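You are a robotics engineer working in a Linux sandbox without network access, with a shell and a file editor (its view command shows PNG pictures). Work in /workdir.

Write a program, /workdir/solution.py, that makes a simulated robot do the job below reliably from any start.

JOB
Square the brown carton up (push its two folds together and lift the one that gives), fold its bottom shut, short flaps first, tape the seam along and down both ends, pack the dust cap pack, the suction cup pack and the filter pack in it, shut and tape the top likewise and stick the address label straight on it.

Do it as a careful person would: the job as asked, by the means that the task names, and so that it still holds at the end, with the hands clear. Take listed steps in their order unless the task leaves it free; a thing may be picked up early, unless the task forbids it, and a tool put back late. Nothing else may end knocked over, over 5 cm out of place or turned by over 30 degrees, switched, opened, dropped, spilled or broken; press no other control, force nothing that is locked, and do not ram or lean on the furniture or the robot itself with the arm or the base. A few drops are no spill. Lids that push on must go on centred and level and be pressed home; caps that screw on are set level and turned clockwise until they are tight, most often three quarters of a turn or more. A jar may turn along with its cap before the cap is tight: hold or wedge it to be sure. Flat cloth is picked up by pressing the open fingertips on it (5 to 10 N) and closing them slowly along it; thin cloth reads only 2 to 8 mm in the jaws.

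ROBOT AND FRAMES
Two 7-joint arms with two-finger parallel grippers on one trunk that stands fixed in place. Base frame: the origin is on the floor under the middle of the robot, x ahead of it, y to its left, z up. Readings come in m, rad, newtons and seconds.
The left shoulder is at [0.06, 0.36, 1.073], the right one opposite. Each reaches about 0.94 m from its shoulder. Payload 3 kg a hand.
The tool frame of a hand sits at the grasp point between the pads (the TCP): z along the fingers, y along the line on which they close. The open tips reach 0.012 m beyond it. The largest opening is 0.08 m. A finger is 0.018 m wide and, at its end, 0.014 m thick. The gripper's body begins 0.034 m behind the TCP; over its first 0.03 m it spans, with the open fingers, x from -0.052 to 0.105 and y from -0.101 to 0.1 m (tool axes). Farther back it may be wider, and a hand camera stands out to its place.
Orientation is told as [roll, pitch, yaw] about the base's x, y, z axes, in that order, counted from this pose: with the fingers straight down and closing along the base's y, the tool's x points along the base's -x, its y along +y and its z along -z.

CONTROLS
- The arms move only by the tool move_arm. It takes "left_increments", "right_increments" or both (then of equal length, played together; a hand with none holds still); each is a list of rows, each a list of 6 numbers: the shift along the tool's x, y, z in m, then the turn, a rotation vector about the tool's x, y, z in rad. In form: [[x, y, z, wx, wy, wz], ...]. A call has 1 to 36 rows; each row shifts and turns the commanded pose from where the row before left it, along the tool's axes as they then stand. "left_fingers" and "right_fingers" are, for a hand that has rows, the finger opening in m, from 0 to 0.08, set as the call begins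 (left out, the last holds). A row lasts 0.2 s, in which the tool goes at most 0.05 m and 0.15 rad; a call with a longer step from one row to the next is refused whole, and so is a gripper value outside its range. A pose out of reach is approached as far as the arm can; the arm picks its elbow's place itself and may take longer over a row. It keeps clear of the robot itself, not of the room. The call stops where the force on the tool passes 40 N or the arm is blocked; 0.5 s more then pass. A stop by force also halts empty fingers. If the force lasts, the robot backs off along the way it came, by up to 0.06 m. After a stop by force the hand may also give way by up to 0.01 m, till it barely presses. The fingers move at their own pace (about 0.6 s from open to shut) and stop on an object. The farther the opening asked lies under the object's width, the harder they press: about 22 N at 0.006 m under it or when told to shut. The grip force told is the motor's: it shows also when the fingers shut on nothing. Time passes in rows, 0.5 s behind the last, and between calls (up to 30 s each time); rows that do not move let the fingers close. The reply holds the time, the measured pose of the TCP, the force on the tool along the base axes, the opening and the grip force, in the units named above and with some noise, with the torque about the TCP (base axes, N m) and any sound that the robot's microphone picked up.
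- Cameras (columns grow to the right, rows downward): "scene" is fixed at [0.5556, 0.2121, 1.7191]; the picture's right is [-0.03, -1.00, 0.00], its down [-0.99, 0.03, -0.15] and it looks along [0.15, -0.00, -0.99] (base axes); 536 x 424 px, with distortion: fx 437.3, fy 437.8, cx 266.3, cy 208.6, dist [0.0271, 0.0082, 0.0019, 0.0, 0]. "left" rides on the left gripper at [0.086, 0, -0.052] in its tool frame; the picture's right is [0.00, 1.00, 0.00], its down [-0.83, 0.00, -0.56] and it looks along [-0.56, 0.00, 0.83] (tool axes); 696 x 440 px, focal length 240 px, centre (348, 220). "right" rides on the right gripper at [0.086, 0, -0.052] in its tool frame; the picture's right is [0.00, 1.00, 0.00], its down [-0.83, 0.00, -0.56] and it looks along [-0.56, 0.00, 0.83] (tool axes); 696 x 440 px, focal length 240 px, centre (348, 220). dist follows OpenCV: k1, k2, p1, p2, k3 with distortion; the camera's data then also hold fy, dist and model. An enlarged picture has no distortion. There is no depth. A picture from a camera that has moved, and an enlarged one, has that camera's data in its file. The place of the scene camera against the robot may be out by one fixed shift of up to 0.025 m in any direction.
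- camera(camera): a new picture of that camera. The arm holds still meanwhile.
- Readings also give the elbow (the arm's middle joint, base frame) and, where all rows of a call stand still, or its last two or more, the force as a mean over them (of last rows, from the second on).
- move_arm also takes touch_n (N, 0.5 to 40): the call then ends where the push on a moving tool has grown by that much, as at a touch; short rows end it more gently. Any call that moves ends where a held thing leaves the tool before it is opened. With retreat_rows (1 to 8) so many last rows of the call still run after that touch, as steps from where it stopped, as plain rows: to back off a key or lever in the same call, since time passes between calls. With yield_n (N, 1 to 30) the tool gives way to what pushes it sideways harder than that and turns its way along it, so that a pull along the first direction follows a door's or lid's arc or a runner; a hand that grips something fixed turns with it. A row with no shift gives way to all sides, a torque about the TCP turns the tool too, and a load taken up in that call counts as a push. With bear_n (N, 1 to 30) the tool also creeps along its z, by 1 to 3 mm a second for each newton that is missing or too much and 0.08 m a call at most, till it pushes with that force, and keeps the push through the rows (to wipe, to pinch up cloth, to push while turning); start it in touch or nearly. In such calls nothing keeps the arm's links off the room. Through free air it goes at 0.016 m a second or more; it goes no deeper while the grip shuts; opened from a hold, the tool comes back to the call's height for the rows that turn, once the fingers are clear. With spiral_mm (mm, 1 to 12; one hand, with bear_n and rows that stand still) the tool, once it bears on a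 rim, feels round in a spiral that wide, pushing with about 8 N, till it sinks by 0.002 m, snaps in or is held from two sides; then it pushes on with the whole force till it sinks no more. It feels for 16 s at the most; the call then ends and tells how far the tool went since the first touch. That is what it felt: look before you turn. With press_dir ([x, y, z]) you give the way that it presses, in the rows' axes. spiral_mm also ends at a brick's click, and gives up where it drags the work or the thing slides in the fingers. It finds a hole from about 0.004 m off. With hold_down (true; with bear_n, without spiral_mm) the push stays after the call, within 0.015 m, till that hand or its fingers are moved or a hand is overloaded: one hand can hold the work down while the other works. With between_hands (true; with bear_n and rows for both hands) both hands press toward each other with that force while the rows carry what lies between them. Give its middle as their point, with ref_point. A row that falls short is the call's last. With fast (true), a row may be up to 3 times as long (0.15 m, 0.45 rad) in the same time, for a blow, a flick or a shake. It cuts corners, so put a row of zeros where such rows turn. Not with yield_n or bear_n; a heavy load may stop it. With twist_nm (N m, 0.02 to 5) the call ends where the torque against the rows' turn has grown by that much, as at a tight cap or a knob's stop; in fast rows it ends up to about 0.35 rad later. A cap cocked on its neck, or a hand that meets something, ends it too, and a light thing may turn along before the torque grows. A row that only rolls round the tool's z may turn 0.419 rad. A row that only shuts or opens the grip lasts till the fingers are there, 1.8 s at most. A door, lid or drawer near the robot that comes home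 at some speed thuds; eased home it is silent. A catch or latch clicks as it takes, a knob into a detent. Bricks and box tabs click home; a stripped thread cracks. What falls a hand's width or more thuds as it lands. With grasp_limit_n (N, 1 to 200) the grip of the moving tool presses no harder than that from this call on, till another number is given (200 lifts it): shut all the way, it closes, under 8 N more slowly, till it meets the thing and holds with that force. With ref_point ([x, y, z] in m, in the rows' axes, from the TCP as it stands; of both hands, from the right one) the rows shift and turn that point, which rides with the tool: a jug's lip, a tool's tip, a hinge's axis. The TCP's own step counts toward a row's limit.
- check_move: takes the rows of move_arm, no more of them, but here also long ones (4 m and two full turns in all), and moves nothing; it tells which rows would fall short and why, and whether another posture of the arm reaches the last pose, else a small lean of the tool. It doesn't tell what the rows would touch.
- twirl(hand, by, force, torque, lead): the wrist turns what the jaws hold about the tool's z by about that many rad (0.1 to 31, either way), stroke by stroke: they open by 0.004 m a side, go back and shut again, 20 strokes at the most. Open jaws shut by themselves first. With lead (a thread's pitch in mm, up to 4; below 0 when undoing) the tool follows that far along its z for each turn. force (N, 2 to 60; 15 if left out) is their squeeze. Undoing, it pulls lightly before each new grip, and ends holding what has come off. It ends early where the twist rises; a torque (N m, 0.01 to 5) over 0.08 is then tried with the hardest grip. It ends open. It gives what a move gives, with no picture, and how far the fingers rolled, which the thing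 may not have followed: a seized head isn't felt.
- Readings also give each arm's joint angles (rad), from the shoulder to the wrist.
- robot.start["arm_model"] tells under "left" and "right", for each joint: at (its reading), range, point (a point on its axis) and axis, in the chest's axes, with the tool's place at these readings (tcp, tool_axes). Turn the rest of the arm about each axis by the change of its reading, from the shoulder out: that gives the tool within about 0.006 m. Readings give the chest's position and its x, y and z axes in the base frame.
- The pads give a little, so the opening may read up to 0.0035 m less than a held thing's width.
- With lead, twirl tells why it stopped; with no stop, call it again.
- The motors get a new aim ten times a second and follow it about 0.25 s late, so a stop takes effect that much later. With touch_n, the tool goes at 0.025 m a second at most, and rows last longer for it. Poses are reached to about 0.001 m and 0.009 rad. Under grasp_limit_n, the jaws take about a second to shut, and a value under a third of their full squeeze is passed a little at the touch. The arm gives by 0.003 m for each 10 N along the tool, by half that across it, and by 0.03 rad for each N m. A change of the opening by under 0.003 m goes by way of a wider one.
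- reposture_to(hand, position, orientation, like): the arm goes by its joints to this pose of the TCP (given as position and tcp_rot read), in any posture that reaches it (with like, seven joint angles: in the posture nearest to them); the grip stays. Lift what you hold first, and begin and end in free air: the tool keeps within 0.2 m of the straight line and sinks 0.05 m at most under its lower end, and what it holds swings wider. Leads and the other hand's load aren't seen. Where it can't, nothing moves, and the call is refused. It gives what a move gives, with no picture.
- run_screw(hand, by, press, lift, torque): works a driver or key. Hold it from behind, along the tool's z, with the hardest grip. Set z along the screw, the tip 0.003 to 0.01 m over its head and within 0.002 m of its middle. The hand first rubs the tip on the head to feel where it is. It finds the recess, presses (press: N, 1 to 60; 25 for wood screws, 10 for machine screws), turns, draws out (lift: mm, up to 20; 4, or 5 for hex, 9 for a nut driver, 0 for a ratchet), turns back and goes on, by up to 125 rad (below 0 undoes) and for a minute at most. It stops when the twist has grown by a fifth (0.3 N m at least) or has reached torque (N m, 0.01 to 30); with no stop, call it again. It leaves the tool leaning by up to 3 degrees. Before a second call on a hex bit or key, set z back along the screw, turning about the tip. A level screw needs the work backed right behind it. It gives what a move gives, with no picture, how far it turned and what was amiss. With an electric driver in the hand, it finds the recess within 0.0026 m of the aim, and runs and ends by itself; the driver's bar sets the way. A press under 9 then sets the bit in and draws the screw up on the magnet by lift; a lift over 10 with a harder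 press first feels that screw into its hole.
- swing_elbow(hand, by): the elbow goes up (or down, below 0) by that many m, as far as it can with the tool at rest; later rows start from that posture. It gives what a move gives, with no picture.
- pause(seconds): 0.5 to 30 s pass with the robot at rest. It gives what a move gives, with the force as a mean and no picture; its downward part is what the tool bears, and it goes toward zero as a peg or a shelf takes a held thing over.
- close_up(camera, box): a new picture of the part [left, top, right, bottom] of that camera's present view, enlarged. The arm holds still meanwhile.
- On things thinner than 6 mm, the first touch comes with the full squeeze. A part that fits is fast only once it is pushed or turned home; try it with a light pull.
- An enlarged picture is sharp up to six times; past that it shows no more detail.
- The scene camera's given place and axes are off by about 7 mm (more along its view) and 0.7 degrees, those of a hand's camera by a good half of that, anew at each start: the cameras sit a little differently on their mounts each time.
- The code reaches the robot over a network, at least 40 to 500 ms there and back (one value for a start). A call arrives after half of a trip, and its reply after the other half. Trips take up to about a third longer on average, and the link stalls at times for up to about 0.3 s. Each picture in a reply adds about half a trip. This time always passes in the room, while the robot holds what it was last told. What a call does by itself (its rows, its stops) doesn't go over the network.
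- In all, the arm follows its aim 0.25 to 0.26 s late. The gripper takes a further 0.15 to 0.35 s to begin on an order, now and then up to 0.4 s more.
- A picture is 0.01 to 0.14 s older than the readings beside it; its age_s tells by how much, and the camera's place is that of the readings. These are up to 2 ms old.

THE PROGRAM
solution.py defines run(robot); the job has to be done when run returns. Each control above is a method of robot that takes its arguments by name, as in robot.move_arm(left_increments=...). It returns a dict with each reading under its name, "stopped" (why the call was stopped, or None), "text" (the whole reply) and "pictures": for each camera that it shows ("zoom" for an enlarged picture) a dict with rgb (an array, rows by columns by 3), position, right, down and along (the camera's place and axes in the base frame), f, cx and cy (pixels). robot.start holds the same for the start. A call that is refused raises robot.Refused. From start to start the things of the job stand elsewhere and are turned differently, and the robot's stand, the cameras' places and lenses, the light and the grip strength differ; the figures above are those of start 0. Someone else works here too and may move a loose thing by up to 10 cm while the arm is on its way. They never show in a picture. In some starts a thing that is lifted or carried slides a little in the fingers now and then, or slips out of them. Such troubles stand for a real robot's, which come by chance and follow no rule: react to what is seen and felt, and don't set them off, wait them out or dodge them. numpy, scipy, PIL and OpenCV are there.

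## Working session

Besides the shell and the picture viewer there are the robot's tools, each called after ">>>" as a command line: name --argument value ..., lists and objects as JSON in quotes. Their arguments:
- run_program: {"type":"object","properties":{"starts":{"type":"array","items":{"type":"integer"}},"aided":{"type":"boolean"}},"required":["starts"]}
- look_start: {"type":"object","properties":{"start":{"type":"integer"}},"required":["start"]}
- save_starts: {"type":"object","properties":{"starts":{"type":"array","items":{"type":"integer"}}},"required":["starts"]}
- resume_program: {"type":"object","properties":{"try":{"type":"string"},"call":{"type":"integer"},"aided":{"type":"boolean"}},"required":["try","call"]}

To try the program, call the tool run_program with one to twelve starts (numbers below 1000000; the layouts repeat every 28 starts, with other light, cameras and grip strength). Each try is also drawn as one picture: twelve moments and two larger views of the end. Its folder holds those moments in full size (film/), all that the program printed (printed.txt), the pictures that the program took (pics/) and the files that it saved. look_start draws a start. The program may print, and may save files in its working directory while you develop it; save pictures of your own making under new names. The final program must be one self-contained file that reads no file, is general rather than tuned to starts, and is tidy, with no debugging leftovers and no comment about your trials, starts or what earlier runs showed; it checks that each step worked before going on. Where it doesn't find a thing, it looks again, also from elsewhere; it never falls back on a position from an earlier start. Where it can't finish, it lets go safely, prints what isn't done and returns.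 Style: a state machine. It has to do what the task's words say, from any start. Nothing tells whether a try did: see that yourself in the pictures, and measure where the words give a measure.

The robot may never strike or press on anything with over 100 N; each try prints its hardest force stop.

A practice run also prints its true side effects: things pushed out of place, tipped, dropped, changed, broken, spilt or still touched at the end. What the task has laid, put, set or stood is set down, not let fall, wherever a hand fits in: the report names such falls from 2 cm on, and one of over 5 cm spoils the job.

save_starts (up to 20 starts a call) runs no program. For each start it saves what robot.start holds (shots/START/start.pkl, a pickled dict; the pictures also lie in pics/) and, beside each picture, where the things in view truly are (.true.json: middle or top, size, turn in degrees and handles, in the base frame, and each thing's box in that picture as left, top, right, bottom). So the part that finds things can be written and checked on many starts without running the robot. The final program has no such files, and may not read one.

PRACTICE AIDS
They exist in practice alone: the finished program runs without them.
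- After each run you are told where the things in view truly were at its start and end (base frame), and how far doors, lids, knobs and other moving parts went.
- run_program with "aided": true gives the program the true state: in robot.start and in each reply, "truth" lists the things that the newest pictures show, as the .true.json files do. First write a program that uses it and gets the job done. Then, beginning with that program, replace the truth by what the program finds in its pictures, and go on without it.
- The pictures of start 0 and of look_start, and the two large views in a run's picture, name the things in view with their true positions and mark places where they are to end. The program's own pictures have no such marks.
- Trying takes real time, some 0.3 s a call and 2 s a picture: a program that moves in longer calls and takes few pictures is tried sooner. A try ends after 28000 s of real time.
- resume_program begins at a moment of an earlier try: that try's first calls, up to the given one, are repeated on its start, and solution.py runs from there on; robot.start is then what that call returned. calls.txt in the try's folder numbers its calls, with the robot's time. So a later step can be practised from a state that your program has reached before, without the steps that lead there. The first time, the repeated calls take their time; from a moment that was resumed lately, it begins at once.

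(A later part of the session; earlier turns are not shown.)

```bash
cd /workdir; ls; ls src dev; cat src/a_core.py
```

```text
dev
last.sh
pics
runs
shots
solution.py
src
start0
view
dev:
__pycache__
dv.py
k1.py
k2.py
kin.py
lib.py
long1.py
long2.py
mont.py
scan1.py
short1.py
sq1.py
sq2.py
sq3.py
stand1.py
t1.py
t2.py
tape1.py
tape2.py
tape3.py

src:
a_core.py
c_moves.py
import math
import re

import cv2
import numpy as np
from scipy.optimize import least_squares
from scipy.spatial.transform import Rotation

X, Y, Z = np.eye(3)
HANDS = ('left', 'right')
SIDE = {'left': 1, 'right': -1}
SHOULDER = {'left': np.array([0.06, 0.36, 1.073]), 'right': np.array([0.06, -0.36, 1.073])}
FINGERS_DOWN = np.diag([-1.0, 1.0, -1.0])
TABLE = 0.74


# ---------------------------------------------------------------- geometry

def vec(*values):
    return np.array(values, float)


def unit(v):
    return np.asarray(v, float) / np.linalg.norm(v)


def sin(degrees):
    return math.sin(math.radians(degrees))


def cos(degrees):
    return math.cos(math.radians(degrees))


def rot(axis, degrees):
    return Rotation.from_rotvec(unit(axis) * math.radians(degrees)).as_matrix()


def heading(degrees):
    return vec(cos(degrees), sin(degrees), 0)


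def bearing(v):
    return math.degrees(math.atan2(v[1], v[0]))


def wrap(angle, middle=0.0, period=360.0):
    return (angle - middle + period / 2) % period - period / 2 + middle


def level(p, z):
    return vec(p[0], p[1], z)


def down(yaw=0.0):
    return rot(Z, yaw) @ FINGERS_DOWN


def axes(z, x):
    """The tool's axes with its z along z and its x as near to x as can be."""
    z = unit(z)
    x = unit(x - z * np.dot(x, z))
    return np.column_stack([x, np.cross(z, x), z])


def placed(point, local, R):
    """The tool pose with axes R that brings the tool's point `local` to `point`."""
    return point - R @ local, R


def tilt_and_yaw(hand, R):
    """Splits a tool orientation into a tilt and a yaw within the range of that hand's wrist."""
    axis = np.cross(-Z, R[:, 2])
    size = np.linalg.norm(axis)
    tilt = axis / size * math.atan2(size, -R[2, 2]) if size > 1e-9 else np.zeros(3)
    upright = Rotation.from_rotvec(-tilt).as_matrix() @ R
    return np.r_[tilt, math.radians(wrap(bearing(-upright[:, 0]), -50 if hand == 'left' else 70))]


def from_tilt_and_yaw(w):
    return Rotation.from_rotvec(w[:3]).as_matrix() @ down(math.degrees(w[3]))


# ---------------------------------------------------------------- the arms

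class Trouble(Exception):
    """A step did not go as planned."""


class Arms:
    """Moves the hands through poses (position, axes) given in the base frame."""

    def __init__(self, robot):
        self.robot = robot
        self.reply = robot.start

    def call(self, name, **arguments):
        try:
            reply = getattr(self.robot, name)(**arguments)
        except self.robot.Refused as refusal:
            raise Trouble(f'{name} was refused: {refusal}')
        if 'left_position' in reply:
            self.reply = reply
        return reply

    def pose(self, hand):
        turn = Rotation.from_euler('xyz', self.reply[hand + '_tcp_rot']).as_matrix()
        return vec(*self.reply[hand + '_position']), turn @ FINGERS_DOWN

    def point(self, hand, local):
        p, R = self.pose(hand)
        return p + R @ local

    def force(self, hand):
        return vec(*self.reply[hand + '_wrist_force'])

    def gap(self, hand):
        return self.reply[hand + '_finger_gap']

    def _rows(self, ways, step, turn):
        """Rows of equal number for all hands; None in a pose keeps that part of the pose before."""
        now = {hand: self.pose(hand) for hand in ways}
        rows = {hand: [] for hand in ways}
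        for i in range(max(map(len, ways.values()))):
            legs, count = {}, 1
            for hand, way in ways.items():
                p0, R0 = now[hand]
                p1, R1 = way[i] if i < len(way) else (None, None)
                p1, R1 = p0 if p1 is None else p1, R0 if R1 is None else R1
                w0, w1 = tilt_and_yaw(hand, R0), tilt_and_yaw(hand, R1)
                swing = np.linalg.norm(w1[:3] - w0[:3])
                angle = math.hypot(swing, abs(w1[3] - w0[3]) + swing * min(1, np.linalg.norm(w0[:3] + w1[:3]) / 4))
                count = max(count, math.ceil(np.linalg.norm(p1 - p0) / step - 0.05), math.ceil(angle / turn - 0.05))
                legs[hand] = p0, p1, w0, w1
            for hand, (p0, p1, w0, w1) in legs.items():
                for k in range(1, count + 1):
                    p, R = p0 + (p1 - p0) * k / count, from_tilt_and_yaw(w0 + (w1 - w0) * k / count)
                    before, turned = now[hand]
                    rows[hand].append([*(turned.T @ (p - before)), *Rotation.from_matrix(turned.T @ R).as_rotvec()])
                    now[hand] = p, R
        return rows

    def move(self, ways, fingers=None, step=0.04, turn=0.13, hold=0, press=None, **options):
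        """Plays the ways {hand: [pose, ...]} together; tells whether a touch ended them.

        `press` is the direction of bear_n in the base frame."""
        rows = self._rows(ways, step, turn)
        rows = {hand: np.array(r + [[0.0] * 6] * hold).tolist() for hand, r in rows.items()}
        first = next(iter(rows))
        for i in range(0, len(rows[first]), 36):
            arguments = {hand + '_increments': r[i:i + 36] for hand, r in rows.items()}
            if fingers is not None and i == 0:
                arguments.update({hand + '_fingers': fingers[hand] if isinstance(fingers, dict) else fingers
                                  for hand in rows})
            if press is not None:
                arguments['press_dir'] = (self.pose(first)[1].T @ unit(press)).tolist()
            reply = self.call('move_arm', **arguments, **options)
            if reply['stopped']:
                if 'touch_n' in options and 'as was asked' in reply['stopped']:
                    return True
                raise Trouble(reply['stopped'])
            for metres, radians in re.findall(r'short by ([\d.]+) m and ([\d.]+) rad', reply['text']):
                if float(metres) > 0.006 or float(radians) > 0.04:
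                    raise Trouble('a pose was out of reach')
        return False

    def go(self, hand, *way, **options):
        return self.move({hand: list(way)}, **options)

    def shift(self, hand, by, **options):
        return self.go(hand, (self.pose(hand)[0] + by, None), **options)

    def shift_both(self, by, **options):
        return self.move({hand: [(self.pose(hand)[0] + by(hand), None)] for hand in HANDS}, **options)

    def grip(self, hand, opening, rows=5, **options):
        self.go(hand, (None, None), fingers=opening, hold=rows - 1, **options)

    def reposture(self, hand, pose, like):
        turn = Rotation.from_matrix(pose[1] @ FINGERS_DOWN).as_euler('xyz')
        reply = self.call('reposture_to', hand=hand, position=pose[0].tolist(), orientation=turn.tolist(), like=list(like))
        if reply['stopped']:
            raise Trouble(reply['stopped'])
```

```bash
cd /workdir; cat src/c_moves.py; cat dev/dv.py; cat dev/tape3.py
```

```text
# ---------------------------------------------------------------- handling the carton

LONG, SHORT, WALL, FLAP, CARD = 0.2235, 0.153, 0.097, 0.075, 0.004
SHORT_CREASE, LONG_CREASE = 0.0445, 0.0485
ON_FLAPS, ON_END, ON_BOTTOM = TABLE + 0.1235, TABLE + 0.1135, TABLE + 0.0505

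ASKEW = 25

TIP = vec(0, 0, 0.012)
UPPER_EDGE, LOWER_EDGE = vec(-0.009, 0, 0.012), vec(0.009, 0, 0.012)
ROLLER = vec(-0.1866, -0.032, 0)


class Carton:
    """The squared carton: the middle of its walls, and the level direction along its long walls."""

    def __init__(self, middle, yaw):
        self.middle, self.yaw = np.array(middle, float), yaw
        self.along = heading(yaw)
        self.across = np.cross(Z, self.along)

    def at(self, along=0.0, across=0.0, up=0.0):
        return self.middle + along * self.along + across * self.across + up * Z


def side_axes(hand, across, toward, slant):
    """A hand at its side of the carton, pointing along `toward` and inward, its camera outside."""
    outward = SIDE[hand] * across
    return axes(toward * sin(slant) - outward * cos(slant), outward)


def both(pose_of, values):
    """The ways of both hands through pose_of(hand, value)."""
    return {hand: [pose_of(hand, value) for value in values] for hand in HANDS}


def sweep(first, last, step):
    return np.linspace(first, last, max(1, math.ceil(abs(last - first) / step)) + 1)[1:]


class Handling(Arms):

    def carry(self, carton, goal, tip, grip=(0.0, 0.0)):
        """Squeezes the long walls between both hands and sets the carton down at the goal.

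        On the way it is tipped away from the robot by `tip` degrees. `grip` is where it is held: along, up."""
        lean = -55 if tip else -10

        def grasp(hand, spread, lean=lean, rise=0.0):
            toward = -Z * cos(lean) - carton.along * sin(lean)
            point = carton.at(grip[0], SIDE[hand] * (SHORT / 2 + CARD / 2 + spread), grip[1] + rise)
            return placed(point, UPPER_EDGE, side_axes(hand, carton.across, toward, 42))

        self.move({h: [grasp(h, 0.08, lean / 2, 0.12), grasp(h, 0.05), grasp(h, 0.018)] for h in HANDS}, fingers=0.04)
        self.move(both(grasp, [0.003]), step=0.003)
        squeeze = dict(bear_n=7, between_hands=True)
        self.shift_both(lambda h: 0 * Z, hold=10, **squeeze)
        held = {hand: self.pose(hand) for hand in HANDS}

        def carried(hand, state):
            middle, yaw, angle = state
            turn = rot(Z, yaw - carton.yaw) @ rot(carton.across, angle)
            return middle + turn @ (held[hand][0] - carton.middle), turn @ held[hand][1]

        high = TABLE + 0.18 if tip else carton.middle[2] + 0.015
        way = [(level(carton.middle, high), carton.yaw, 0)]
        way += [(level(carton.middle + s * (goal.middle - carton.middle), high),
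                 carton.yaw + s * (goal.yaw - carton.yaw), tip * s) for s in sweep(0, 1, 1 / 15)]
        self.move(both(carried, way + [(goal.at(up=0.008), goal.yaw, tip)]), step=0.015, **squeeze)
        for up in (0.003, 0.001, -0.001, -0.003, -0.005, -0.007):
            self.move(both(carried, [(goal.at(up=up), goal.yaw, tip)]), step=0.001, hold=3, **squeeze)
            if self.force('left')[2] + self.force('right')[2] > 2:
                break
        self.shift_both(lambda h: SIDE[h] * 0.012 * goal.across, step=0.003)
        self.shift_both(lambda h: SIDE[h] * 0.05 * goal.across + 0.02 * Z)

    def fold_short_flaps(self, carton):
        """Each hand bends one short flap in well past level, so that it springs back less."""
        def pose(hand, angle, reach=0.04, gap=0.0):
            outward, lean = SIDE[hand] * carton.along, np.interp(angle, [20, 90], [0, 15])
            R = axes(-Z * cos(lean) - outward * sin(lean), SIDE[hand] * carton.across)
            flap, normal = Z * cos(angle) - outward * sin(angle), outward * cos(angle) + Z * sin(angle)
            gap += CARD / 2 + 0.007 * abs(sin(angle - 90 + lean))
            point = carton.at(SIDE[hand] * LONG / 2, 0, SHORT_CREASE) + reach * flap + gap * normal
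            return placed(point, vec(0, -0.047 * np.sign(R[:, 1] @ outward), 0.012), R)

        self.move({h: [(level(self.pose(h)[0], carton.middle[2] + 0.19), None), pose(h, 0, 0.14, 0.014), pose(h, 0, 0.045, 0.014)]
                   for h in HANDS}, fingers=0.08)
        self.move(both(pose, sweep(-5, 124, 5)))
        self.call('pause', seconds=6)
        self.move(both(pose, sweep(124, 55, 8)))
        self.shift_both(lambda h: 0.09 * Z)
        self.dbg('short')

    def fold_long_flaps(self, carton, left_angle, along):
        """The left hand keeps the short flaps down until the right long flap covers them, then folds the other.

        The right hand ends on the seam, `along` from the middle, and keeps both flaps shut."""
        def pose(hand, angle, reach=0.055, gap=0.0, slant=43):
            outward = SIDE[hand] * carton.across
            flap, normal = Z * cos(angle) - outward * sin(angle), outward * cos(angle) + Z * sin(angle)
            R = side_axes(hand, rot(Z, -ASKEW if hand == 'right' else 0) @ carton.across, -Z, slant)
            gap += CARD / 2 + (0.009 * abs(normal @ R[:, 0]) if reach < FLAP else 0)
            point = carton.at(along - 0.012, SIDE[hand] * SHORT / 2, LONG_CREASE) + reach * flap + gap * normal
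            return placed(point, TIP + vec(0, -0.014 * np.sign(R[:, 1] @ carton.along), 0), R)

        def on_edge(angle, gap=0.0):
            return pose('right', angle, FLAP, gap, 50)

        def holding(up):
            return placed(carton.at(0, 0.05, SHORT_CREASE + CARD / 2 + up), UPPER_EDGE, side_axes('left', carton.across, -Z, 102))

        self.go('right', pose('right', 0, 0.11, 0.025), on_edge(0, 0.02), fingers=0.002)
        self.go('left', holding(0.13), holding(0.045), fingers=0.08)
        self.go('left', holding(-0.002), step=0.004)
        self.go('right', on_edge(0, -0.002), step=0.003)
        self.shift('right', 0 * Z, hold=5, bear_n=10, press=-Z)
        for first in (0, 15):
            offset = self.pose('right')[0] - on_edge(first)[0]
            self.go('right', *[(on_edge(a)[0] + offset, None) for a in sweep(first, first + 15, 2)],
                    bear_n=10, press=-Z * cos(first + 15) - carton.across * sin(first + 15))
        self.dbg('edge')
        self.go('left', holding(0.125), step=0.015)
        self.go('left', pose('left', left_angle, 0.115, 0.035), pose('left', left_angle, gap=0.015), fingers=0.03)
        self.go('right', *[pose('right', a, np.interp(a, [32, 62], [FLAP, 0.06]), 0, np.interp(a, [32, 62], [50, 43]))
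                           for a in sweep(32, 90, 3)])
        self.shift('right', 0 * Z, hold=6, bear_n=12, press=-Z, hold_down=True)
        self.dbg('right down')
        self.go('left', *[pose('left', a) for a in sweep(left_angle - 5, 92, 4)], hold=2)
        self.shift('left', 0 * Z, hold=6, bear_n=15, press=-Z, hold_down=True)
        self.dbg('left down')
        to_seam = (carton.middle - self.point('right', LOWER_EDGE)) @ carton.across
        self.shift('right', to_seam * carton.across, step=0.003, hold=2, bear_n=5, press=-Z, fingers=0.05)
        self.shift('right', 0 * Z, hold=8, bear_n=13, press=-Z, hold_down=True)
        self.shift('left', 0.02 * Z, step=0.004)
        self.shift('left', 0.1 * Z + 0.12 * carton.across)
        self.dbg('seam')
import sys, glob
sys.path.insert(0,'/workdir/dev')
for _f in sorted(glob.glob('/workdir/src/[a-y]_*.py')): exec(compile(open(_f).read(),_f,'exec'))
import lib
np.set_printoptions(precision=4, suppress=True, linewidth=160)
class Dev(Handling):
    def __init__(s, robot):
        super().__init__(robot); s.truth={}; s.n=0; s.note(robot.start); s.sc=None
    def note(s,r):
        for t in r.get('truth',[]) or []: s.truth[t['name']]=t
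    def call(s,name,**kw):
        r=super().call(name,**kw); s.n+=1; s.note(r)
        for l in r['text'].split('\n'):
            if 'out of reach' in l: print('#%d'%s.n,l[:10],l[l.find('('):][:160])
        return r
    def rep(s,tag,hands=HANDS,t=False):
        print('#%d'%s.n,tag,*[f"{h[0].upper()}{s.pose(h)[0]} F{s.force(h)}"+(f" T{s.reply[h+'_wrist_torque']} g{s.gap(h)}" if t else '') for h in hands],*[l[:100] for l in s.reply['text'].split('\n') if 'sound' in l or 'hear' in l])
    def ang(s,tag=''):
        print('#%d'%s.n,tag,' '.join('%s=%s'%(''.join(w[0] for w in n.split()[2:]),t['now']) for n,t in sorted(s.truth.items()) if 'now' in t and ('flap' in n or 'left' in n)),
              *[f"{n.split()[-2][0]}{t['centre']}" for n,t in sorted(s.truth.items()) if n.endswith('wall') or n=='brown carton'], s.truth.get('brown carton',{}).get('yaw'), s.truth.get('brown carton',{}).get('tilt'))
    def dbg(s,tag):
        keep=s.reply; F=[s.force(h) for h in HANDS]; snd=[l[:60] for l in s.reply['text'].split('\n') if 'hear' in l]; s.pic('scene'); T=s.truth; c=true_carton(s)
        print('#%d'%s.n,tag,'F',*[vec(f@c.along,f@c.across,f[2]).round(1) for f in F],' '.join('%s=%s'%(''.join(w[0] for w in n.split()[2:]),t['now']) for n,t in sorted(T.items()) if 'now' in t and ('flap' in n or 'left' in n)),c.middle.round(3),round(c.yaw,1),*snd)
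    def pic(s,cam,name=None):
        p=s.call('camera',camera=cam)['pictures'][cam]
        if cam=='scene': s.sc=p
        if name: lib.save(name,p['rgb'])
        return p
    def around(s,p,size,name,cam='scene'):
        if cam=='scene': c=s.sc or s.pic('scene')
        else:
            q,R=s.pose(cam); c=dict(position=q+R@vec(.086,0,-.052),right=R@Y,down=R@vec(-.827,0,-.5625),along=R@vec(-.5625,0,.827),f=240.,cx=348.,cy=220.)
        u,v=lib.project(c,np.array(p,float)); k=c['f']*size/2/np.dot(np.array(p)-c['position'],c['along'])
        W,H=(536,424) if cam=='scene' else (696,440)
        z=s.call('close_up',camera=cam,box=[int(x) for x in (max(0,u-k*W/H),max(0,v-k),min(W,u+k*W/H),min(H,v+k))])['pictures']['zoom']
        lib.save(name,z['rgb']); return z
def dev(f):
    def run(robot):
        b=Dev(robot)
        try: f(b)
        except Trouble as e:
            print('TROUBLE',e,[l[:300] for l in b.reply['text'].split('\n') if 'reach' in l]); b.rep('at',t=True); b.ang(); b.pic('scene','zz')
        print('calls',b.n)
    return run
def movepack(b,name,to,yaw=0):
    t=b.truth[name]; c=np.array(t['centre']); y=wrap(t['yaw'],45,180); z=0.74+t['size'][2]-0.016
    b.go('right',(level(c,.86),down(y)),(level(c,z),None),fingers=0.08); b.grip('right',0.0)
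    b.go('right',(level(c,.86),None),(level(to,.86),down(yaw)),(level(to,z+.001),None)); b.grip('right',0.08,3); b.shift('right',0.1*Z)
def true_carton(b):
    T=b.truth; g=lambda *ks: next((np.array(T[k]['centre']) for k in ks if k in T),None)
    f,k,l,r=g('brown carton'),g('brown carton back wall'),g('brown carton left wall'),g('brown carton right wall')
    if l is not None and r is not None and abs(l[2]-r[2])<.1: return Carton((l+r)/2,wrap(bearing(l-r),0,180))
    return Carton((f+k)/2,wrap(bearing(f-k)-90,0,180))
def take_gun(b,c,yaw):
    u=heading(yaw); gp=c-0.045*u-0.019*np.cross(Z,u)
    b.go('left',(level(gp,.95),down(yaw)),(level(gp,.8),None),fingers=0.05); b.go('left',(level(gp,.77),None))
    b.grip('left',0.0,8); b.shift('left',0.1*Z,step=0.02)
def take_gun2(b,lift=0.1):
    g=b.truth['red tape gun']; c=vec(*g['centre']); yaw=g['yaw']; way=1 if g['tilt']<90 else -1
    u=heading(yaw); gp=c-(0.045 if way>0 else 0.075)*u-way*0.019*np.cross(Z,u)
    b.go('left',(level(gp,.9),down(yaw)),(level(gp,.82),None),fingers=0.05); b.go('left',(level(gp,.77 if way>0 else .767),None),step=0.02)
    b.grip('left',0.0,8); b.shift('left',lift*Z,step=0.02); return way
import sys; sys.path.insert(0,'/workdir/dev')
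from dv import *
@dev
def run(b):
    b.pic('scene'); C=true_carton(b); top=0.9145; a=C.across; print(C.middle,C.yaw)
    way=1; n=way*C.along; RO=ROLLER
    def G(s,z,lean,side=0):
        return placed(level(C.middle+s*n+side*a,top+z),RO,rot(a,way*lean)@axes(-a,Z))
    F0=b.force('left')
    def rep(s):
        r=b.point('left',RO)-level(C.middle,top); F=b.force('left')-F0; Fr=b.force('right'); snd=[l[:100] for l in b.reply['text'].split('\n') if 'hear' in l]
        b.pic('scene'); T=b.truth; c=true_carton(b).middle-C.middle
        print('#%d'%b.n,s,vec(r@n,r@a,r[2]),vec(F@n,F@a,F[2]).round(1),round(np.dot(b.reply['left_wrist_torque'],a),2),vec(Fr@n,Fr@a,Fr[2]).round(1),[T['brown carton %s flap'%k]['now'] for k in ('back bottom','front bottom')],vec(c@n,c@a),*snd)
    J=lambda: print(b.reply['left_joint angles'],b.reply['left_elbow'])
    J(); b.go('left',G(0.0,0.05,-10,0.16),turn=0.1); J(); b.call('swing_elbow',hand='left',by=0.3); J()
    b.go('left',G(-0.15,0.04,-15,0.0),turn=0.1); J()
    b.go('left',G(-0.15,-0.05,-15),turn=0.1); print(b.reply['left_joint angles'])
    b.go('left',G(-0.134,-0.05,-15),hold=8); F0=b.force('left'); rep('near')
    b.go('left',G(-0.124,-0.05,-15),step=0.002)
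    b.shift('left',0*n,hold=8,bear_n=4,press=n); rep('press')
    b.shift('left',0.048*Z,step=0.003,bear_n=4,press=n); rep('up')
    s0=(b.point('left',RO)-C.middle)@n
    b.go('left',*[G(-0.114-(-0.114-s0)*cos(t),0.011*sin(t),-15+t/6) for t in sweep(0,90,15)],G(-0.105,0.011,0),step=0.003); rep('edge')
    b.shift('left',0.025*n,step=0.003,hold=3,bear_n=6,press=-Z); rep('on top')
    b.around(C.middle-0.08*n+0.05*Z,0.3,'a1')
    b.shift('right',0.006*Z,step=0.002); b.shift('right',-0.068*a,step=0.01); b.shift('right',-0.004*Z,hold=8,bear_n=12,press=-Z,hold_down=True); rep('aside')
    for i in range(3):
        b.shift('left',0.061*n,step=0.005,bear_n=6,press=-Z); rep('top')
    b.around(C.at(0,0,0.05),0.35,'a2'); b.pic('right','a3'); print(b.reply['left_joint angles'],b.reply['right_joint angles'])
```

```bash
cd /workdir; cat dev/lib.py dev/mont.py dev/kin.py; cat dev/sq2.py dev/sq3.py; cat last.sh; python3 dev/mont.py 3 520 runs/047_start10/a1.png runs/047_start10/a2.png runs/047_start10/a3.png; cat runs/047_start10/printed.txt
```

```text
import numpy as np, cv2, math
from scipy.spatial.transform import Rotation as Rot
np.set_printoptions(precision=4, suppress=True, linewidth=160)
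R0 = np.diag([-1., 1., -1.])
X, Y, Z = np.eye(3)
A = lambda *v: np.array(v, float)
rad = math.radians
def unit(v):
    v = np.asarray(v, float); return v / np.linalg.norm(v)
def rot(axis, deg): return Rot.from_rotvec(unit(axis) * rad(deg)).as_matrix()
def from_rpy(r): return Rot.from_euler('xyz', r).as_matrix() @ R0
def to_rpy(R): return Rot.from_matrix(R @ R0).as_euler('xyz')
def frame(z, x=None, y=None):
    z = unit(z)
    if x is not None:
        x = unit(np.asarray(x, float) - z * np.dot(x, z)); y = np.cross(z, x)
    else:
        y = unit(np.asarray(y, float) - z * np.dot(y, z)); x = np.cross(y, z)
    return np.column_stack([x, y, z])
def down(yaw=0): return rot(Z, yaw) @ R0

class Abort(Exception): pass
def dev(f):
    def run(robot):
        b = Bot(robot, False)
        try: f(b)
        except Abort: pass
        print('calls', b.n)
    return run
class Bot:
    strict = True
    def __init__(s, robot, verbose=True):
        s.r = robot; s.last = robot.start; s.v = verbose; s.n = 0
        s.cmd = {h: s.pose(h) for h in ('left', 'right')}
        s.truth = {}
        s.note(s.last)
    def note(s, r):
        for t in r.get('truth', []) or []: s.truth[t['name']] = t
    def pose(s, h): return np.array(s.last[h + '_position'], float), from_rpy(s.last[h + '_tcp_rot'])
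    def force(s, h): return np.array(s.last[h + '_wrist_force'])
    def gap(s, h): return s.last[h + '_finger_gap']
    def q(s, h): return np.array(s.last[h + '_joint angles'])
    def call(s, name, **kw):
        r = getattr(s.r, name)(**kw); s.n += 1; s.note(r)
        if 'left_position' in r: s.last = r
        return r
    def show(s, tag, hands=('left', 'right')):
        r = s.last
        out = f"[{s.n}] t={r['time_s']} {tag}"
        for h in hands:
            out += f" | {h[0].upper()} p={np.array(r[h+'_position'])} F={r[h+'_wrist_force']} T={r[h+'_wrist_torque']} gap={r[h+'_finger_gap']}"
        extra = [l[:150] for l in r['text'].split('\n') if not l.startswith(('stops so', 'stopped in', 'time_s', 'left_', 'right_', 'chest', 'left joints', 'right joints'))]
        print(out, r['stopped'] or '', ' '.join(extra))
    def rows(s, h, way, counts):
        p, R = s.cmd[h]; out = []
        for (p1, R1), n in zip(way, counts):
            w = Rot.from_matrix(R.T @ R1).as_rotvec() / n; d = (p1 - p) / n
            for _ in range(n):
                out.append([float(v) for v in np.r_[R.T @ d, w]])
                R = R @ Rot.from_rotvec(w).as_matrix()
            p, R = p1, R1
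        return out
    def go(s, left=None, right=None, step=0.04, turn=0.13, lf=None, rf=None, hold=0, tag='', **kw):
        ways = {}
        for h, w in (('left', left), ('right', right)):
            if w is None: continue
            if isinstance(w, tuple): w = [w]
            p, R = s.cmd[h]; full = []
            for p1, R1 in w:
                p = p if p1 is None else np.array(p1, float); R = R if R1 is None else R1
                full.append((p, R))
            ways[h] = full
        m = max(len(w) for w in ways.values()); counts = [1] * m
        for h, w in ways.items():
            w += [w[-1]] * (m - len(w)); p, R = s.cmd[h]
            for i, (p1, R1) in enumerate(w):
                counts[i] = max(counts[i], math.ceil(np.linalg.norm(p1 - p) / step - 1e-6), math.ceil(Rot.from_matrix(R.T @ R1).magnitude() / turn - 1e-6))
                p, R = p1, R1
        rows = {h: s.rows(h, w, counts) + [[0.] * 6] * hold for h, w in ways.items()}
        N = sum(counts) + hold
        for i in range(0, N, 36):
            a = {h + '_increments': rows[h][i:i + 36] for h in rows}
            if i == 0:
                if lf is not None: a['left_fingers'] = lf
                if rf is not None: a['right_fingers'] = rf
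            r = s.call('move_arm', **a, **kw)
            if r['stopped']: break
        for h, w in ways.items():
            p, R = s.pose(h)
            off = np.linalg.norm(p - w[-1][0]); offr = Rot.from_matrix(R.T @ w[-1][1]).magnitude()
            if r['stopped'] or 'bear_n' in kw or 'yield_n' in kw or off > 0.012 or offr > 0.08:
                s.cmd[h] = (p, R)
                if s.v and not r['stopped']: print('   off', h, p - w[-1][0], round(offr, 3))
            else: s.cmd[h] = w[-1]
        if s.v: s.show(tag, list(ways))
        if s.strict and ((r['stopped'] and not ('touch_n' in kw and 'limit' not in r['stopped'])) or 'out of reach' in r['text']):
            s.show('ABORT ' + tag); s.pic('scene', 'zz'); raise Abort()
        return r
    def one(s, h, way, f=None, **kw):
        return s.go(**{h: way, h[0] + 'f': f}, **kw)
    def by(s, h, d, f=None, **kw):
        return s.one(h, (s.cmd[h][0] + np.array(d, float), None), f, **kw)
    def grip(s, h, f, n=5, **kw):
        return s.one(h, (None, None), f, hold=n - 1, **kw)
    def posture(s, h, p, R, like=None):
        kw = {} if like is None else dict(like=[float(v) for v in like])
        r = s.call('reposture_to', hand=h, position=[float(v) for v in p], orientation=[float(v) for v in to_rpy(R)], **kw)
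        s.cmd[h] = s.pose(h)
        if s.v: s.show('posture', [h]); print('    q', s.q(h))
        return r
    def pic(s, cam, name=None):
        p = s.call('camera', camera=cam)['pictures'][cam]
        if name: cv2.imwrite(name + '.png', p['rgb'][:, :, ::-1])
        return p
    def zoom(s, cam, box, name=None):
        p = s.call('close_up', camera=cam, box=[int(v) for v in box])['pictures']['zoom']
        if name: cv2.imwrite(name + '.png', p['rgb'][:, :, ::-1])
        return p
    def around(s, p, size, name=None, cam='scene'):
        c = s.r.start['pictures'].get('scene') if cam == 'scene' else None
        if c is None: c = s.scene if cam == 'scene' else s.handcam(cam)
        u, v = project(c, np.array(p, float)); k = c['f'] * size / 2 / np.dot(np.array(p) - c['position'], c['along'])
        W, H = (536, 424) if cam == 'scene' else (696, 440)
        return s.zoom(cam, [max(0, u - k * W / H), max(0, v - k), min(W, u + k * W / H), min(H, v + k)], name)
    def handcam(s, h):
        p, R = s.pose(h)
        return dict(position=p + R @ A(.086, 0, -.052), right=R @ Y, down=R @ A(-.827, 0, -.5625), along=R @ A(-.5625, 0, .827), f=240., cx=348., cy=220.)
    def parts(s, key='carton'):
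        o = []
        for n, t in s.truth.items():
            if key in n:
                o.append(n.replace('brown carton', '').strip() + ':' + (str(t['now']) if 'now' in t else f"{t.get('centre', t.get('top'))} yaw {t.get('yaw')} tilt {t.get('tilt')}"))
        print('   TRUTH', '; '.join(sorted(o)))

def project(c, P):
    d = np.asarray(P, float) - c['position']
    z = d @ c['along']; x = d @ c['right'] / z; y = d @ c['down'] / z
    if 'dist' in c:
        k1, k2, p1, p2, k3 = c['dist']; r2 = x * x + y * y; g = 1 + r2 * (k1 + r2 * (k2 + r2 * k3))
        x, y = x * g + 2 * p1 * x * y + p2 * (r2 + 2 * x * x), y * g + p1 * (r2 + 2 * y * y) + 2 * p2 * x * y
    return np.stack([c['f'] * x + c['cx'], c.get('fy', c['f']) * y + c['cy']], -1)
def look_pose(target, dist, direction, up):
    """TCP pose whose hand camera looks along direction at target; the picture's down is -up."""
    a = unit(direction); d = unit(-np.asarray(up, float) + a * np.dot(up, a)); r = np.cross(d, a)
    C = np.column_stack([r, d, a]); T = np.column_stack([Y, unit([-.827, 0, -.5625]), unit([-.5625, 0, .827])])
    R = C @ T.T
    return np.asarray(target, float) - a * dist - R @ A(.086, 0, -.052), R

def ortho(c, origin, ex, ey, size, res=0.0005):
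    """The picture redrawn on the plane through origin; columns along ex, rows along ey, origin in the middle."""
    n, m = int(size[0] / res), int(size[1] / res)
    u, v = np.meshgrid((np.arange(n) - n / 2 + .5) * res, (np.arange(m) - m / 2 + .5) * res)
    P = np.asarray(origin, float) + u[..., None] * np.asarray(ex, float) + v[..., None] * np.asarray(ey, float)
    uv = project(c, P).astype(np.float32)
    uv[(P - c['position']) @ c['along'] < 0.01] = -10
    return cv2.remap(c['rgb'], uv[..., 0], uv[..., 1], cv2.INTER_CUBIC)
def grid(im, res, step=0.01, big=5):
    im = im.copy(); m, n = im.shape[:2]; k = step / res
    for i in range(-60, 61):
        col = (255, 255, 0) if i == 0 else (0, 255, 255) if i % big == 0 else (120, 120, 120)
        o = im.copy()
        cv2.line(o, (int(n / 2 + i * k), 0), (int(n / 2 + i * k), m), col, 1); cv2.line(o, (0, int(m / 2 + i * k)), (n, int(m / 2 + i * k)), col, 1)
        im = cv2.addWeighted(o, .5, im, .5, 0)
    return im
def save(name, im): cv2.imwrite(name + '.png', np.ascontiguousarray(im[:, :, ::-1]))
def load(path):
    import json
    c = {k: np.array(v) if isinstance(v, list) else v for k, v in json.load(open(path + '.json')).items()}
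    c['rgb'] = cv2.imread(path + '.png')[:, :, ::-1].copy(); return c
def wrap(a, mid=0, period=360): return (a - mid + period / 2) % period - period / 2 + mid
def movepack(b, name, to, yaw=0):
    t = b.truth[name]; c = np.array(t['centre']); y = wrap(t['yaw'], 45, 180); z = 0.74 + t['size'][2] - 0.016
    b.go(right=[([c[0], c[1], 0.86], down(y)), ([c[0], c[1], z], None)], rf=0.08)
    b.grip('right', 0.0)
    b.go(right=[([c[0], c[1], 0.86], None), ([to[0], to[1], 0.86], down(yaw)), ([to[0], to[1], z + 0.001], None)])
    b.grip('right', 0.08, 3); b.by('right', [0, 0, 0.1])
def ang(b): return ' '.join('%s=%s' % (''.join(w[0] for w in n.split()[2:]), t['now']) for n, t in sorted(b.truth.items()) if 'now' in t and ('flap' in n or 'left' in n))
import sys, glob, cv2, numpy as np, os
# usage: mont.py cols width files...
cols, w = int(sys.argv[1]), int(sys.argv[2])
fs = sys.argv[3:]
ims = []
for f in fs:
    im = cv2.imread(f); im = cv2.resize(im, (w, int(im.shape[0] * w / im.shape[1])), interpolation=cv2.INTER_AREA if w < im.shape[1] else cv2.INTER_CUBIC)
    cv2.putText(im, os.path.basename(f)[:-4], (4, 16), 0, 0.55, (0, 255, 255), 2); ims.append(im)
rows = []
for i in range(0, len(ims), cols):
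    r = ims[i:i + cols]; h = max(x.shape[0] for x in r)
    r = [np.pad(x, ((0, h - x.shape[0]), (0, 0), (0, 0))) for x in r] + [np.zeros((h, w, 3), np.uint8)] * (cols - len(r))
    rows.append(np.hstack(r))
cv2.imwrite('/workdir/view/a.png', np.vstack(rows))
import numpy as np, pickle
from lib import *
def rodr(a, t):
    c, s = math.cos(t), math.sin(t); x, y, z = a; C = 1 - c
    return np.array([[c+x*x*C, x*y*C-z*s, x*z*C+y*s],[y*x*C+z*s, c+y*y*C, y*z*C-x*s],[z*x*C-y*s, z*y*C+x*s, c+z*z*C]])
class Kin:
    def __init__(s, start, h):
        m = start['arm_model'][h]; s.at = np.array(m['at']); s.lo, s.hi = np.array(m['range']).T
        o = np.array(start['chest position']); s.pts = np.array(m['point']) + o
        s.ax = np.array([unit(a) for a in m['axis']]); s.tcp = np.array(m['tcp']) + o
        U, _, V = np.linalg.svd(np.array(m['tool_axes']).T); s.R = U @ V
    def fk(s, q):
        R = np.eye(3); t = np.zeros(3); P = []; Ax = []
        for i in range(7):
            p = R @ s.pts[i] + t; a = R @ s.ax[i]; P.append(p); Ax.append(a)
            Q = rodr(a, q[i] - s.at[i]); R = Q @ R; t = Q @ (t - p) + p
        return R @ s.tcp + t, R @ s.R, np.array(P), np.array(Ax)
    def ik(s, p, R, q, n=80, center=0.0):
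        q = np.array(q, float)
        for it in range(n):
            p0, R1, P, Ax = s.fk(q)
            e = np.r_[p - p0, 0.3 * cv2.Rodrigues(R @ R1.T)[0].ravel()]
            if np.linalg.norm(e) < 3e-4 and (not center or it > n // 2): break
            J = np.vstack([np.cross(Ax, p0 - P).T, 0.3 * Ax.T])
            free = np.ones(7)
            for _ in range(2):
                Jf = J * free; Ji = Jf.T @ np.linalg.inv(Jf @ Jf.T + 1e-4 * np.eye(6)); dq = Ji @ e
                if center and it < n // 2:
                    g = -center * ((2 * q - s.lo - s.hi) / (s.hi - s.lo)) ** 5; dq += (np.eye(7) - Ji @ Jf) @ (g * free)
                hit = ((q + dq < s.lo) & (q <= s.lo + 1e-6)) | ((q + dq > s.hi) & (q >= s.hi - 1e-6))
                if not hit.any(): break
                free[hit] = 0
            dq *= min(1, 0.3 / max(1e-9, abs(dq).max()))
            q = np.clip(q + dq, s.lo, s.hi)
        return q, np.linalg.norm(e)
    def margin(s, q): return min((q - s.lo).min(), (s.hi - q).min())
    def solve(s, p, R, tries=25, seed=0):
        rng = np.random.default_rng(seed); out = []
        for k in range(tries):
            q0 = s.at.copy() if k == 0 else np.clip(s.at + rng.normal(size=7) * [.6, .5, .7, .5, 1.2, .7, 1.5], s.lo, s.hi)
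            q, e = s.ik(np.array(p, float), R, q0, center=0.5)
            if e < 1e-3:
                P = s.fk(q)[2]
                if P[3, 2] > 0.9: out.append((s.margin(q), q, P[3], P[4]))
        return sorted(out, key=lambda o: -o[0])
def arms():
    st = pickle.load(open('/workdir/shots/0/start.pkl', 'rb'))
    return {h: Kin(st, h) for h in ('left', 'right')}
if __name__ == '__main__':
    K = arms()
    for h in K: print(K[h].fk(K[h].at)[:2])
    st = pickle.load(open('/workdir/shots/2/start.pkl', 'rb'))
    for h in K: print(K[h].fk(np.array(st[h + '_joint angles']))[:2], st[h + '_position'])
    for p, R in [([0.65,0.33,1.05],frame([1,0,-0.1],x=[0,0,1])), ([0.72,0.33,1.05],rot(Y,-35)@R0), ([0.72,0.66,0.88],down(0)), ([0.75,0.55,0.87],down(60))]:
        print(K['left'].solve(p, R)[:1])
import sys; sys.path.insert(0,'/workdir/dev')
from dv import *
@dev
def run(b):
    b.go('left',(vec(0.5,0.5,1.0),down(0)))
    movepack(b,'dust cap pack',[0.58,-0.17],90)
    t=b.truth['brown carton inside']; yaw=t['yaw']; e=heading(yaw); n=np.cross(Z,e)
    c=level(np.array(t['top'])+0.042*n,0.74)
    Q=rot(Z,yaw+90); RR=Q@rot(X,42)@down(-90); EDGE=vec(0,0.04,0.0115)
    L=lambda p,tilt: placed(p,EDGE,Q@rot(X,-tilt)@down())
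    def rep(s): print(s,b.point('left',EDGE),b.force('left'),b.force('right'),b.truth['brown carton left wall']['now'],b.truth['brown carton right wall']['centre'])
    fl=c-0.11*e; fr=c+0.26*e
    b.move(dict(left=[L(fl-0.012*e+0.1*Z,10),L(fl-0.012*e+0.012*Z,10)],right=[(fr+0.025*e+0.15*Z,RR),(fr+0.025*e+0.025*Z,RR)]),fingers=dict(left=0.08,right=0.04))
    for h in HANDS:
        b.shift(h,-0.016*Z,step=0.001,touch_n=2); b.shift(h,(0.001 if h=='left' else 0.003)*Z)
    b.shift_both(lambda h: 0.026*e if h=='left' else -0.011*e,step=0.003)
    arc=lambda th: 0.22*(-e*cos(th)+Z*sin(th))
    rep(0); th0=0; tilt=lambda th: np.interp(th,[0,30,50,85],[10,20,20,4])
    def to(th):
        nonlocal th0
        p=b.point('left',EDGE); F=b.force('left')@unit(arc(th0)); want=np.interp(th,[16,28,80,90],[20,9,7,5])
        fix=-unit(arc(th))*np.clip(0.0006*(want-F),-.004,.004); k=max(3,int(abs(th-th0)/2))
        b.go('left',*[L(p+arc(th0+(th-th0)*s)-arc(th0)+s*fix,tilt(th0+(th-th0)*s)) for s in np.arange(1,k+1)/k]); th0=th
    for th in (1,3,6,9,12,15,19,24,30,38,46,54,62,70,78): to(th)
    if b.truth['brown carton left wall']['now']<70: return
    print(b.pose('right')[0]); b.shift('left',0*Z,hold=5,bear_n=8,press=-arc(80))
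    b.shift('right',0.1*e+0.1*Z); b.shift('right',0.1*e+0.1*Z); rep('away'); th0=83
    for th in (95,107,116,123,112,100,90):
        p=b.point('left',EDGE)
        b.go('left',*[L(p+arc(a)-arc(th0),4) for a in np.linspace(th0,th,int(abs(th-th0)/1.5)+2)[1:]],hold=3,bear_n=6.5,press=-arc((th+th0)/2)); th0=th; rep('to %d'%th)
    b.shift('left',0.02*Z,step=0.002,hold=5); rep('off')
    b.shift('left',0.03*Z-0.15*e)
    b.around(c+0.15*e+0.08*Z,0.45,'a3'); b.ang()
    print(b.truth.get('carton leaflet'))
import sys; sys.path.insert(0,'/workdir/dev')
from dv import *
@dev
def run(b):
    b.pic('scene'); e=heading(-89); Q=rot(Z,1);EDGE=vec(0,0.04,0.0115)
    L=lambda p,tilt: placed(p,EDGE,Q@rot(X,-tilt)@down())
    def rep(s): print(s,b.point('left',EDGE),b.force('left'),b.truth['brown carton left wall']['now'],b.truth['brown carton right wall']['centre'])
    arc=lambda th: 0.22*(-e*cos(th)+Z*sin(th))
    th0=126
    b.shift('left',arc(132)-arc(126),step=0.003); th0=132
    b.call('pause',seconds=30); rep('hold')
    for th in (120,105,90):
        p=b.point('left',EDGE)
        b.go('left',*[L(p+arc(a)-arc(th0),4) for a in np.linspace(th0,th,int(abs(th-th0)/1.5)+2)[1:]],hold=3,bear_n=3,press=-arc((th+th0)/2)); th0=th
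        rep('to %d'%th)
    b.shift('left',0.012*Z,step=0.001); b.shift('left',0.05*Z); rep('free')
    # stand it up
    T=b.truth; K=(np.array(T['brown carton right wall']['centre'])+T['brown carton left wall']['centre'])/2
    n=heading(T['brown carton inside']['yaw']+90); a=np.cross(Z,n)
    def both(c,n,lean,w):
        a=np.cross(Z,n); d=-Z*cos(lean)-n*sin(lean)
        return {h:placed(c+SIDE[h]*w*a,TIP,side_axes(h,a,d)) for h in HANDS}
    def seq(*ps): return {h:[p[h] for p in ps] for h in HANDS}
    c=K+0.02*Z
    b.move(seq(both(c+0.1*Z-0.05*n,n,-40,0.2),both(c,n,-65,0.13),both(c,n,-65,0.095)),fingers=0.04); b.rep('near'); b.ang()
    b.move(seq(both(c,n,-65,0.079)),step=0.003); b.rep('close')
    for h in HANDS: print(b.point(h,TIP))
    b.move(seq(both(c,n,-65,0.072)),step=0.001,hold=3); b.rep('close',t=True); b.ang()
    b.around(K,0.5,'a1')
#!/bin/bash
# prints the newest run's log and makes a montage of its own pictures
d=$(ls -d /workdir/runs/* | sort | tail -1); echo $d; cut -c1-${W:-260} $d/printed.txt | tail -${N:-60}
fs=$(ls $d/*.png | grep -v film.png); [ -n "$fs" ] && python3 /workdir/dev/mont.py ${1:-3} ${2:-600} $fs
[0.6285 0.168  0.864 ] 33.120687218732
[-0.764, -0.014, 0.393, 2.217, 0.009, 0.937, -0.415] [0.1333, 0.385, 1.3893]
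[-0.471, -0.531, 0.269, 2.786, 1.888, 1.401, 0.684] [-0.0118, 0.2995, 1.3886]
#3 left hand  1
[-0.471, -0.529, 0.267, 2.787, 1.888, 1.403, 0.688] [-0.0118, 0.2995, 1.3886]
[-0.145, -0.611, 0.761, 2.765, 2.621, 0.99, 0.497] [-0.0638, 0.2865, 1.3668]
[-0.264, -0.344, 0.869, 2.81, 2.704, 1.164, 0.206]
#7 near [-0.1332 -0.0014 -0.0498] [0. 0. 0.] -0.07 [-1.5 -1.2 12.5] [90.3, 90.3] [0. 0.]
#10 press [-0.1235 -0.0006 -0.0514] [-3.1 -0.  -0.1] 0.59 [-0.9 -0.4 12.2] [90.3, 90.3] [0. 0.]
#12 up [-0.1188 -0.0004 -0.0015] [ 1.5  0.3 -0.2] -0.02 [ 0.5 -0.8 12.6] [90.3, 90.3] [0. 0.]
#14 edge [-0.115   0.0007  0.0105] [ 0.4  0.3 -1.4] -0.07 [-1.1 -1.  13.2] [90.3, 90.3] [0. 0.]
#15 left hand  (row 1: the arm would meet the robot's body; short by 0.003 m and 0.0 rad)
#16 on top [-0.115   0.0008  0.0105] [ 1.5  0.7 -1.6] -0.06 [-0.6 -2.6 12.7] [90.3, 90.3] [0. 0.]
#21 aside [-0.115   0.0008  0.0105] [ 1.3 -0.  -0.3] -0.08 [-1.2  2.1 12.4] [90.3, 90.3] [ 0.0002 -0.0628]
#23 top [-0.0537  0.0005  0.0023] [-0.2  0.2  6.3] -0.18 [-0.9  3.1 12.8] [90.3, 90.3] [ 0.0002 -0.0628]
#25 top [0.0067 0.0012 0.0024] [ 1.1 -0.3  4.1] -0.16 [-0.   3.1 11.1] [90.3, 90.3] [ 0.0002 -0.0628]
#27 top [0.0685 0.0005 0.0025] [0.2 0.6 7.1] -0.22 [ 1.6  1.  12.7] [90.3, 90.3] [ 0.001  -0.0634]
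[-0.435, 0.091, 0.511, 2.265, 2.037, 1.094, 0.656] [0.141, 1.014, 0.628, 1.223, 0.37, 0.756, -1.51]
calls 29
```

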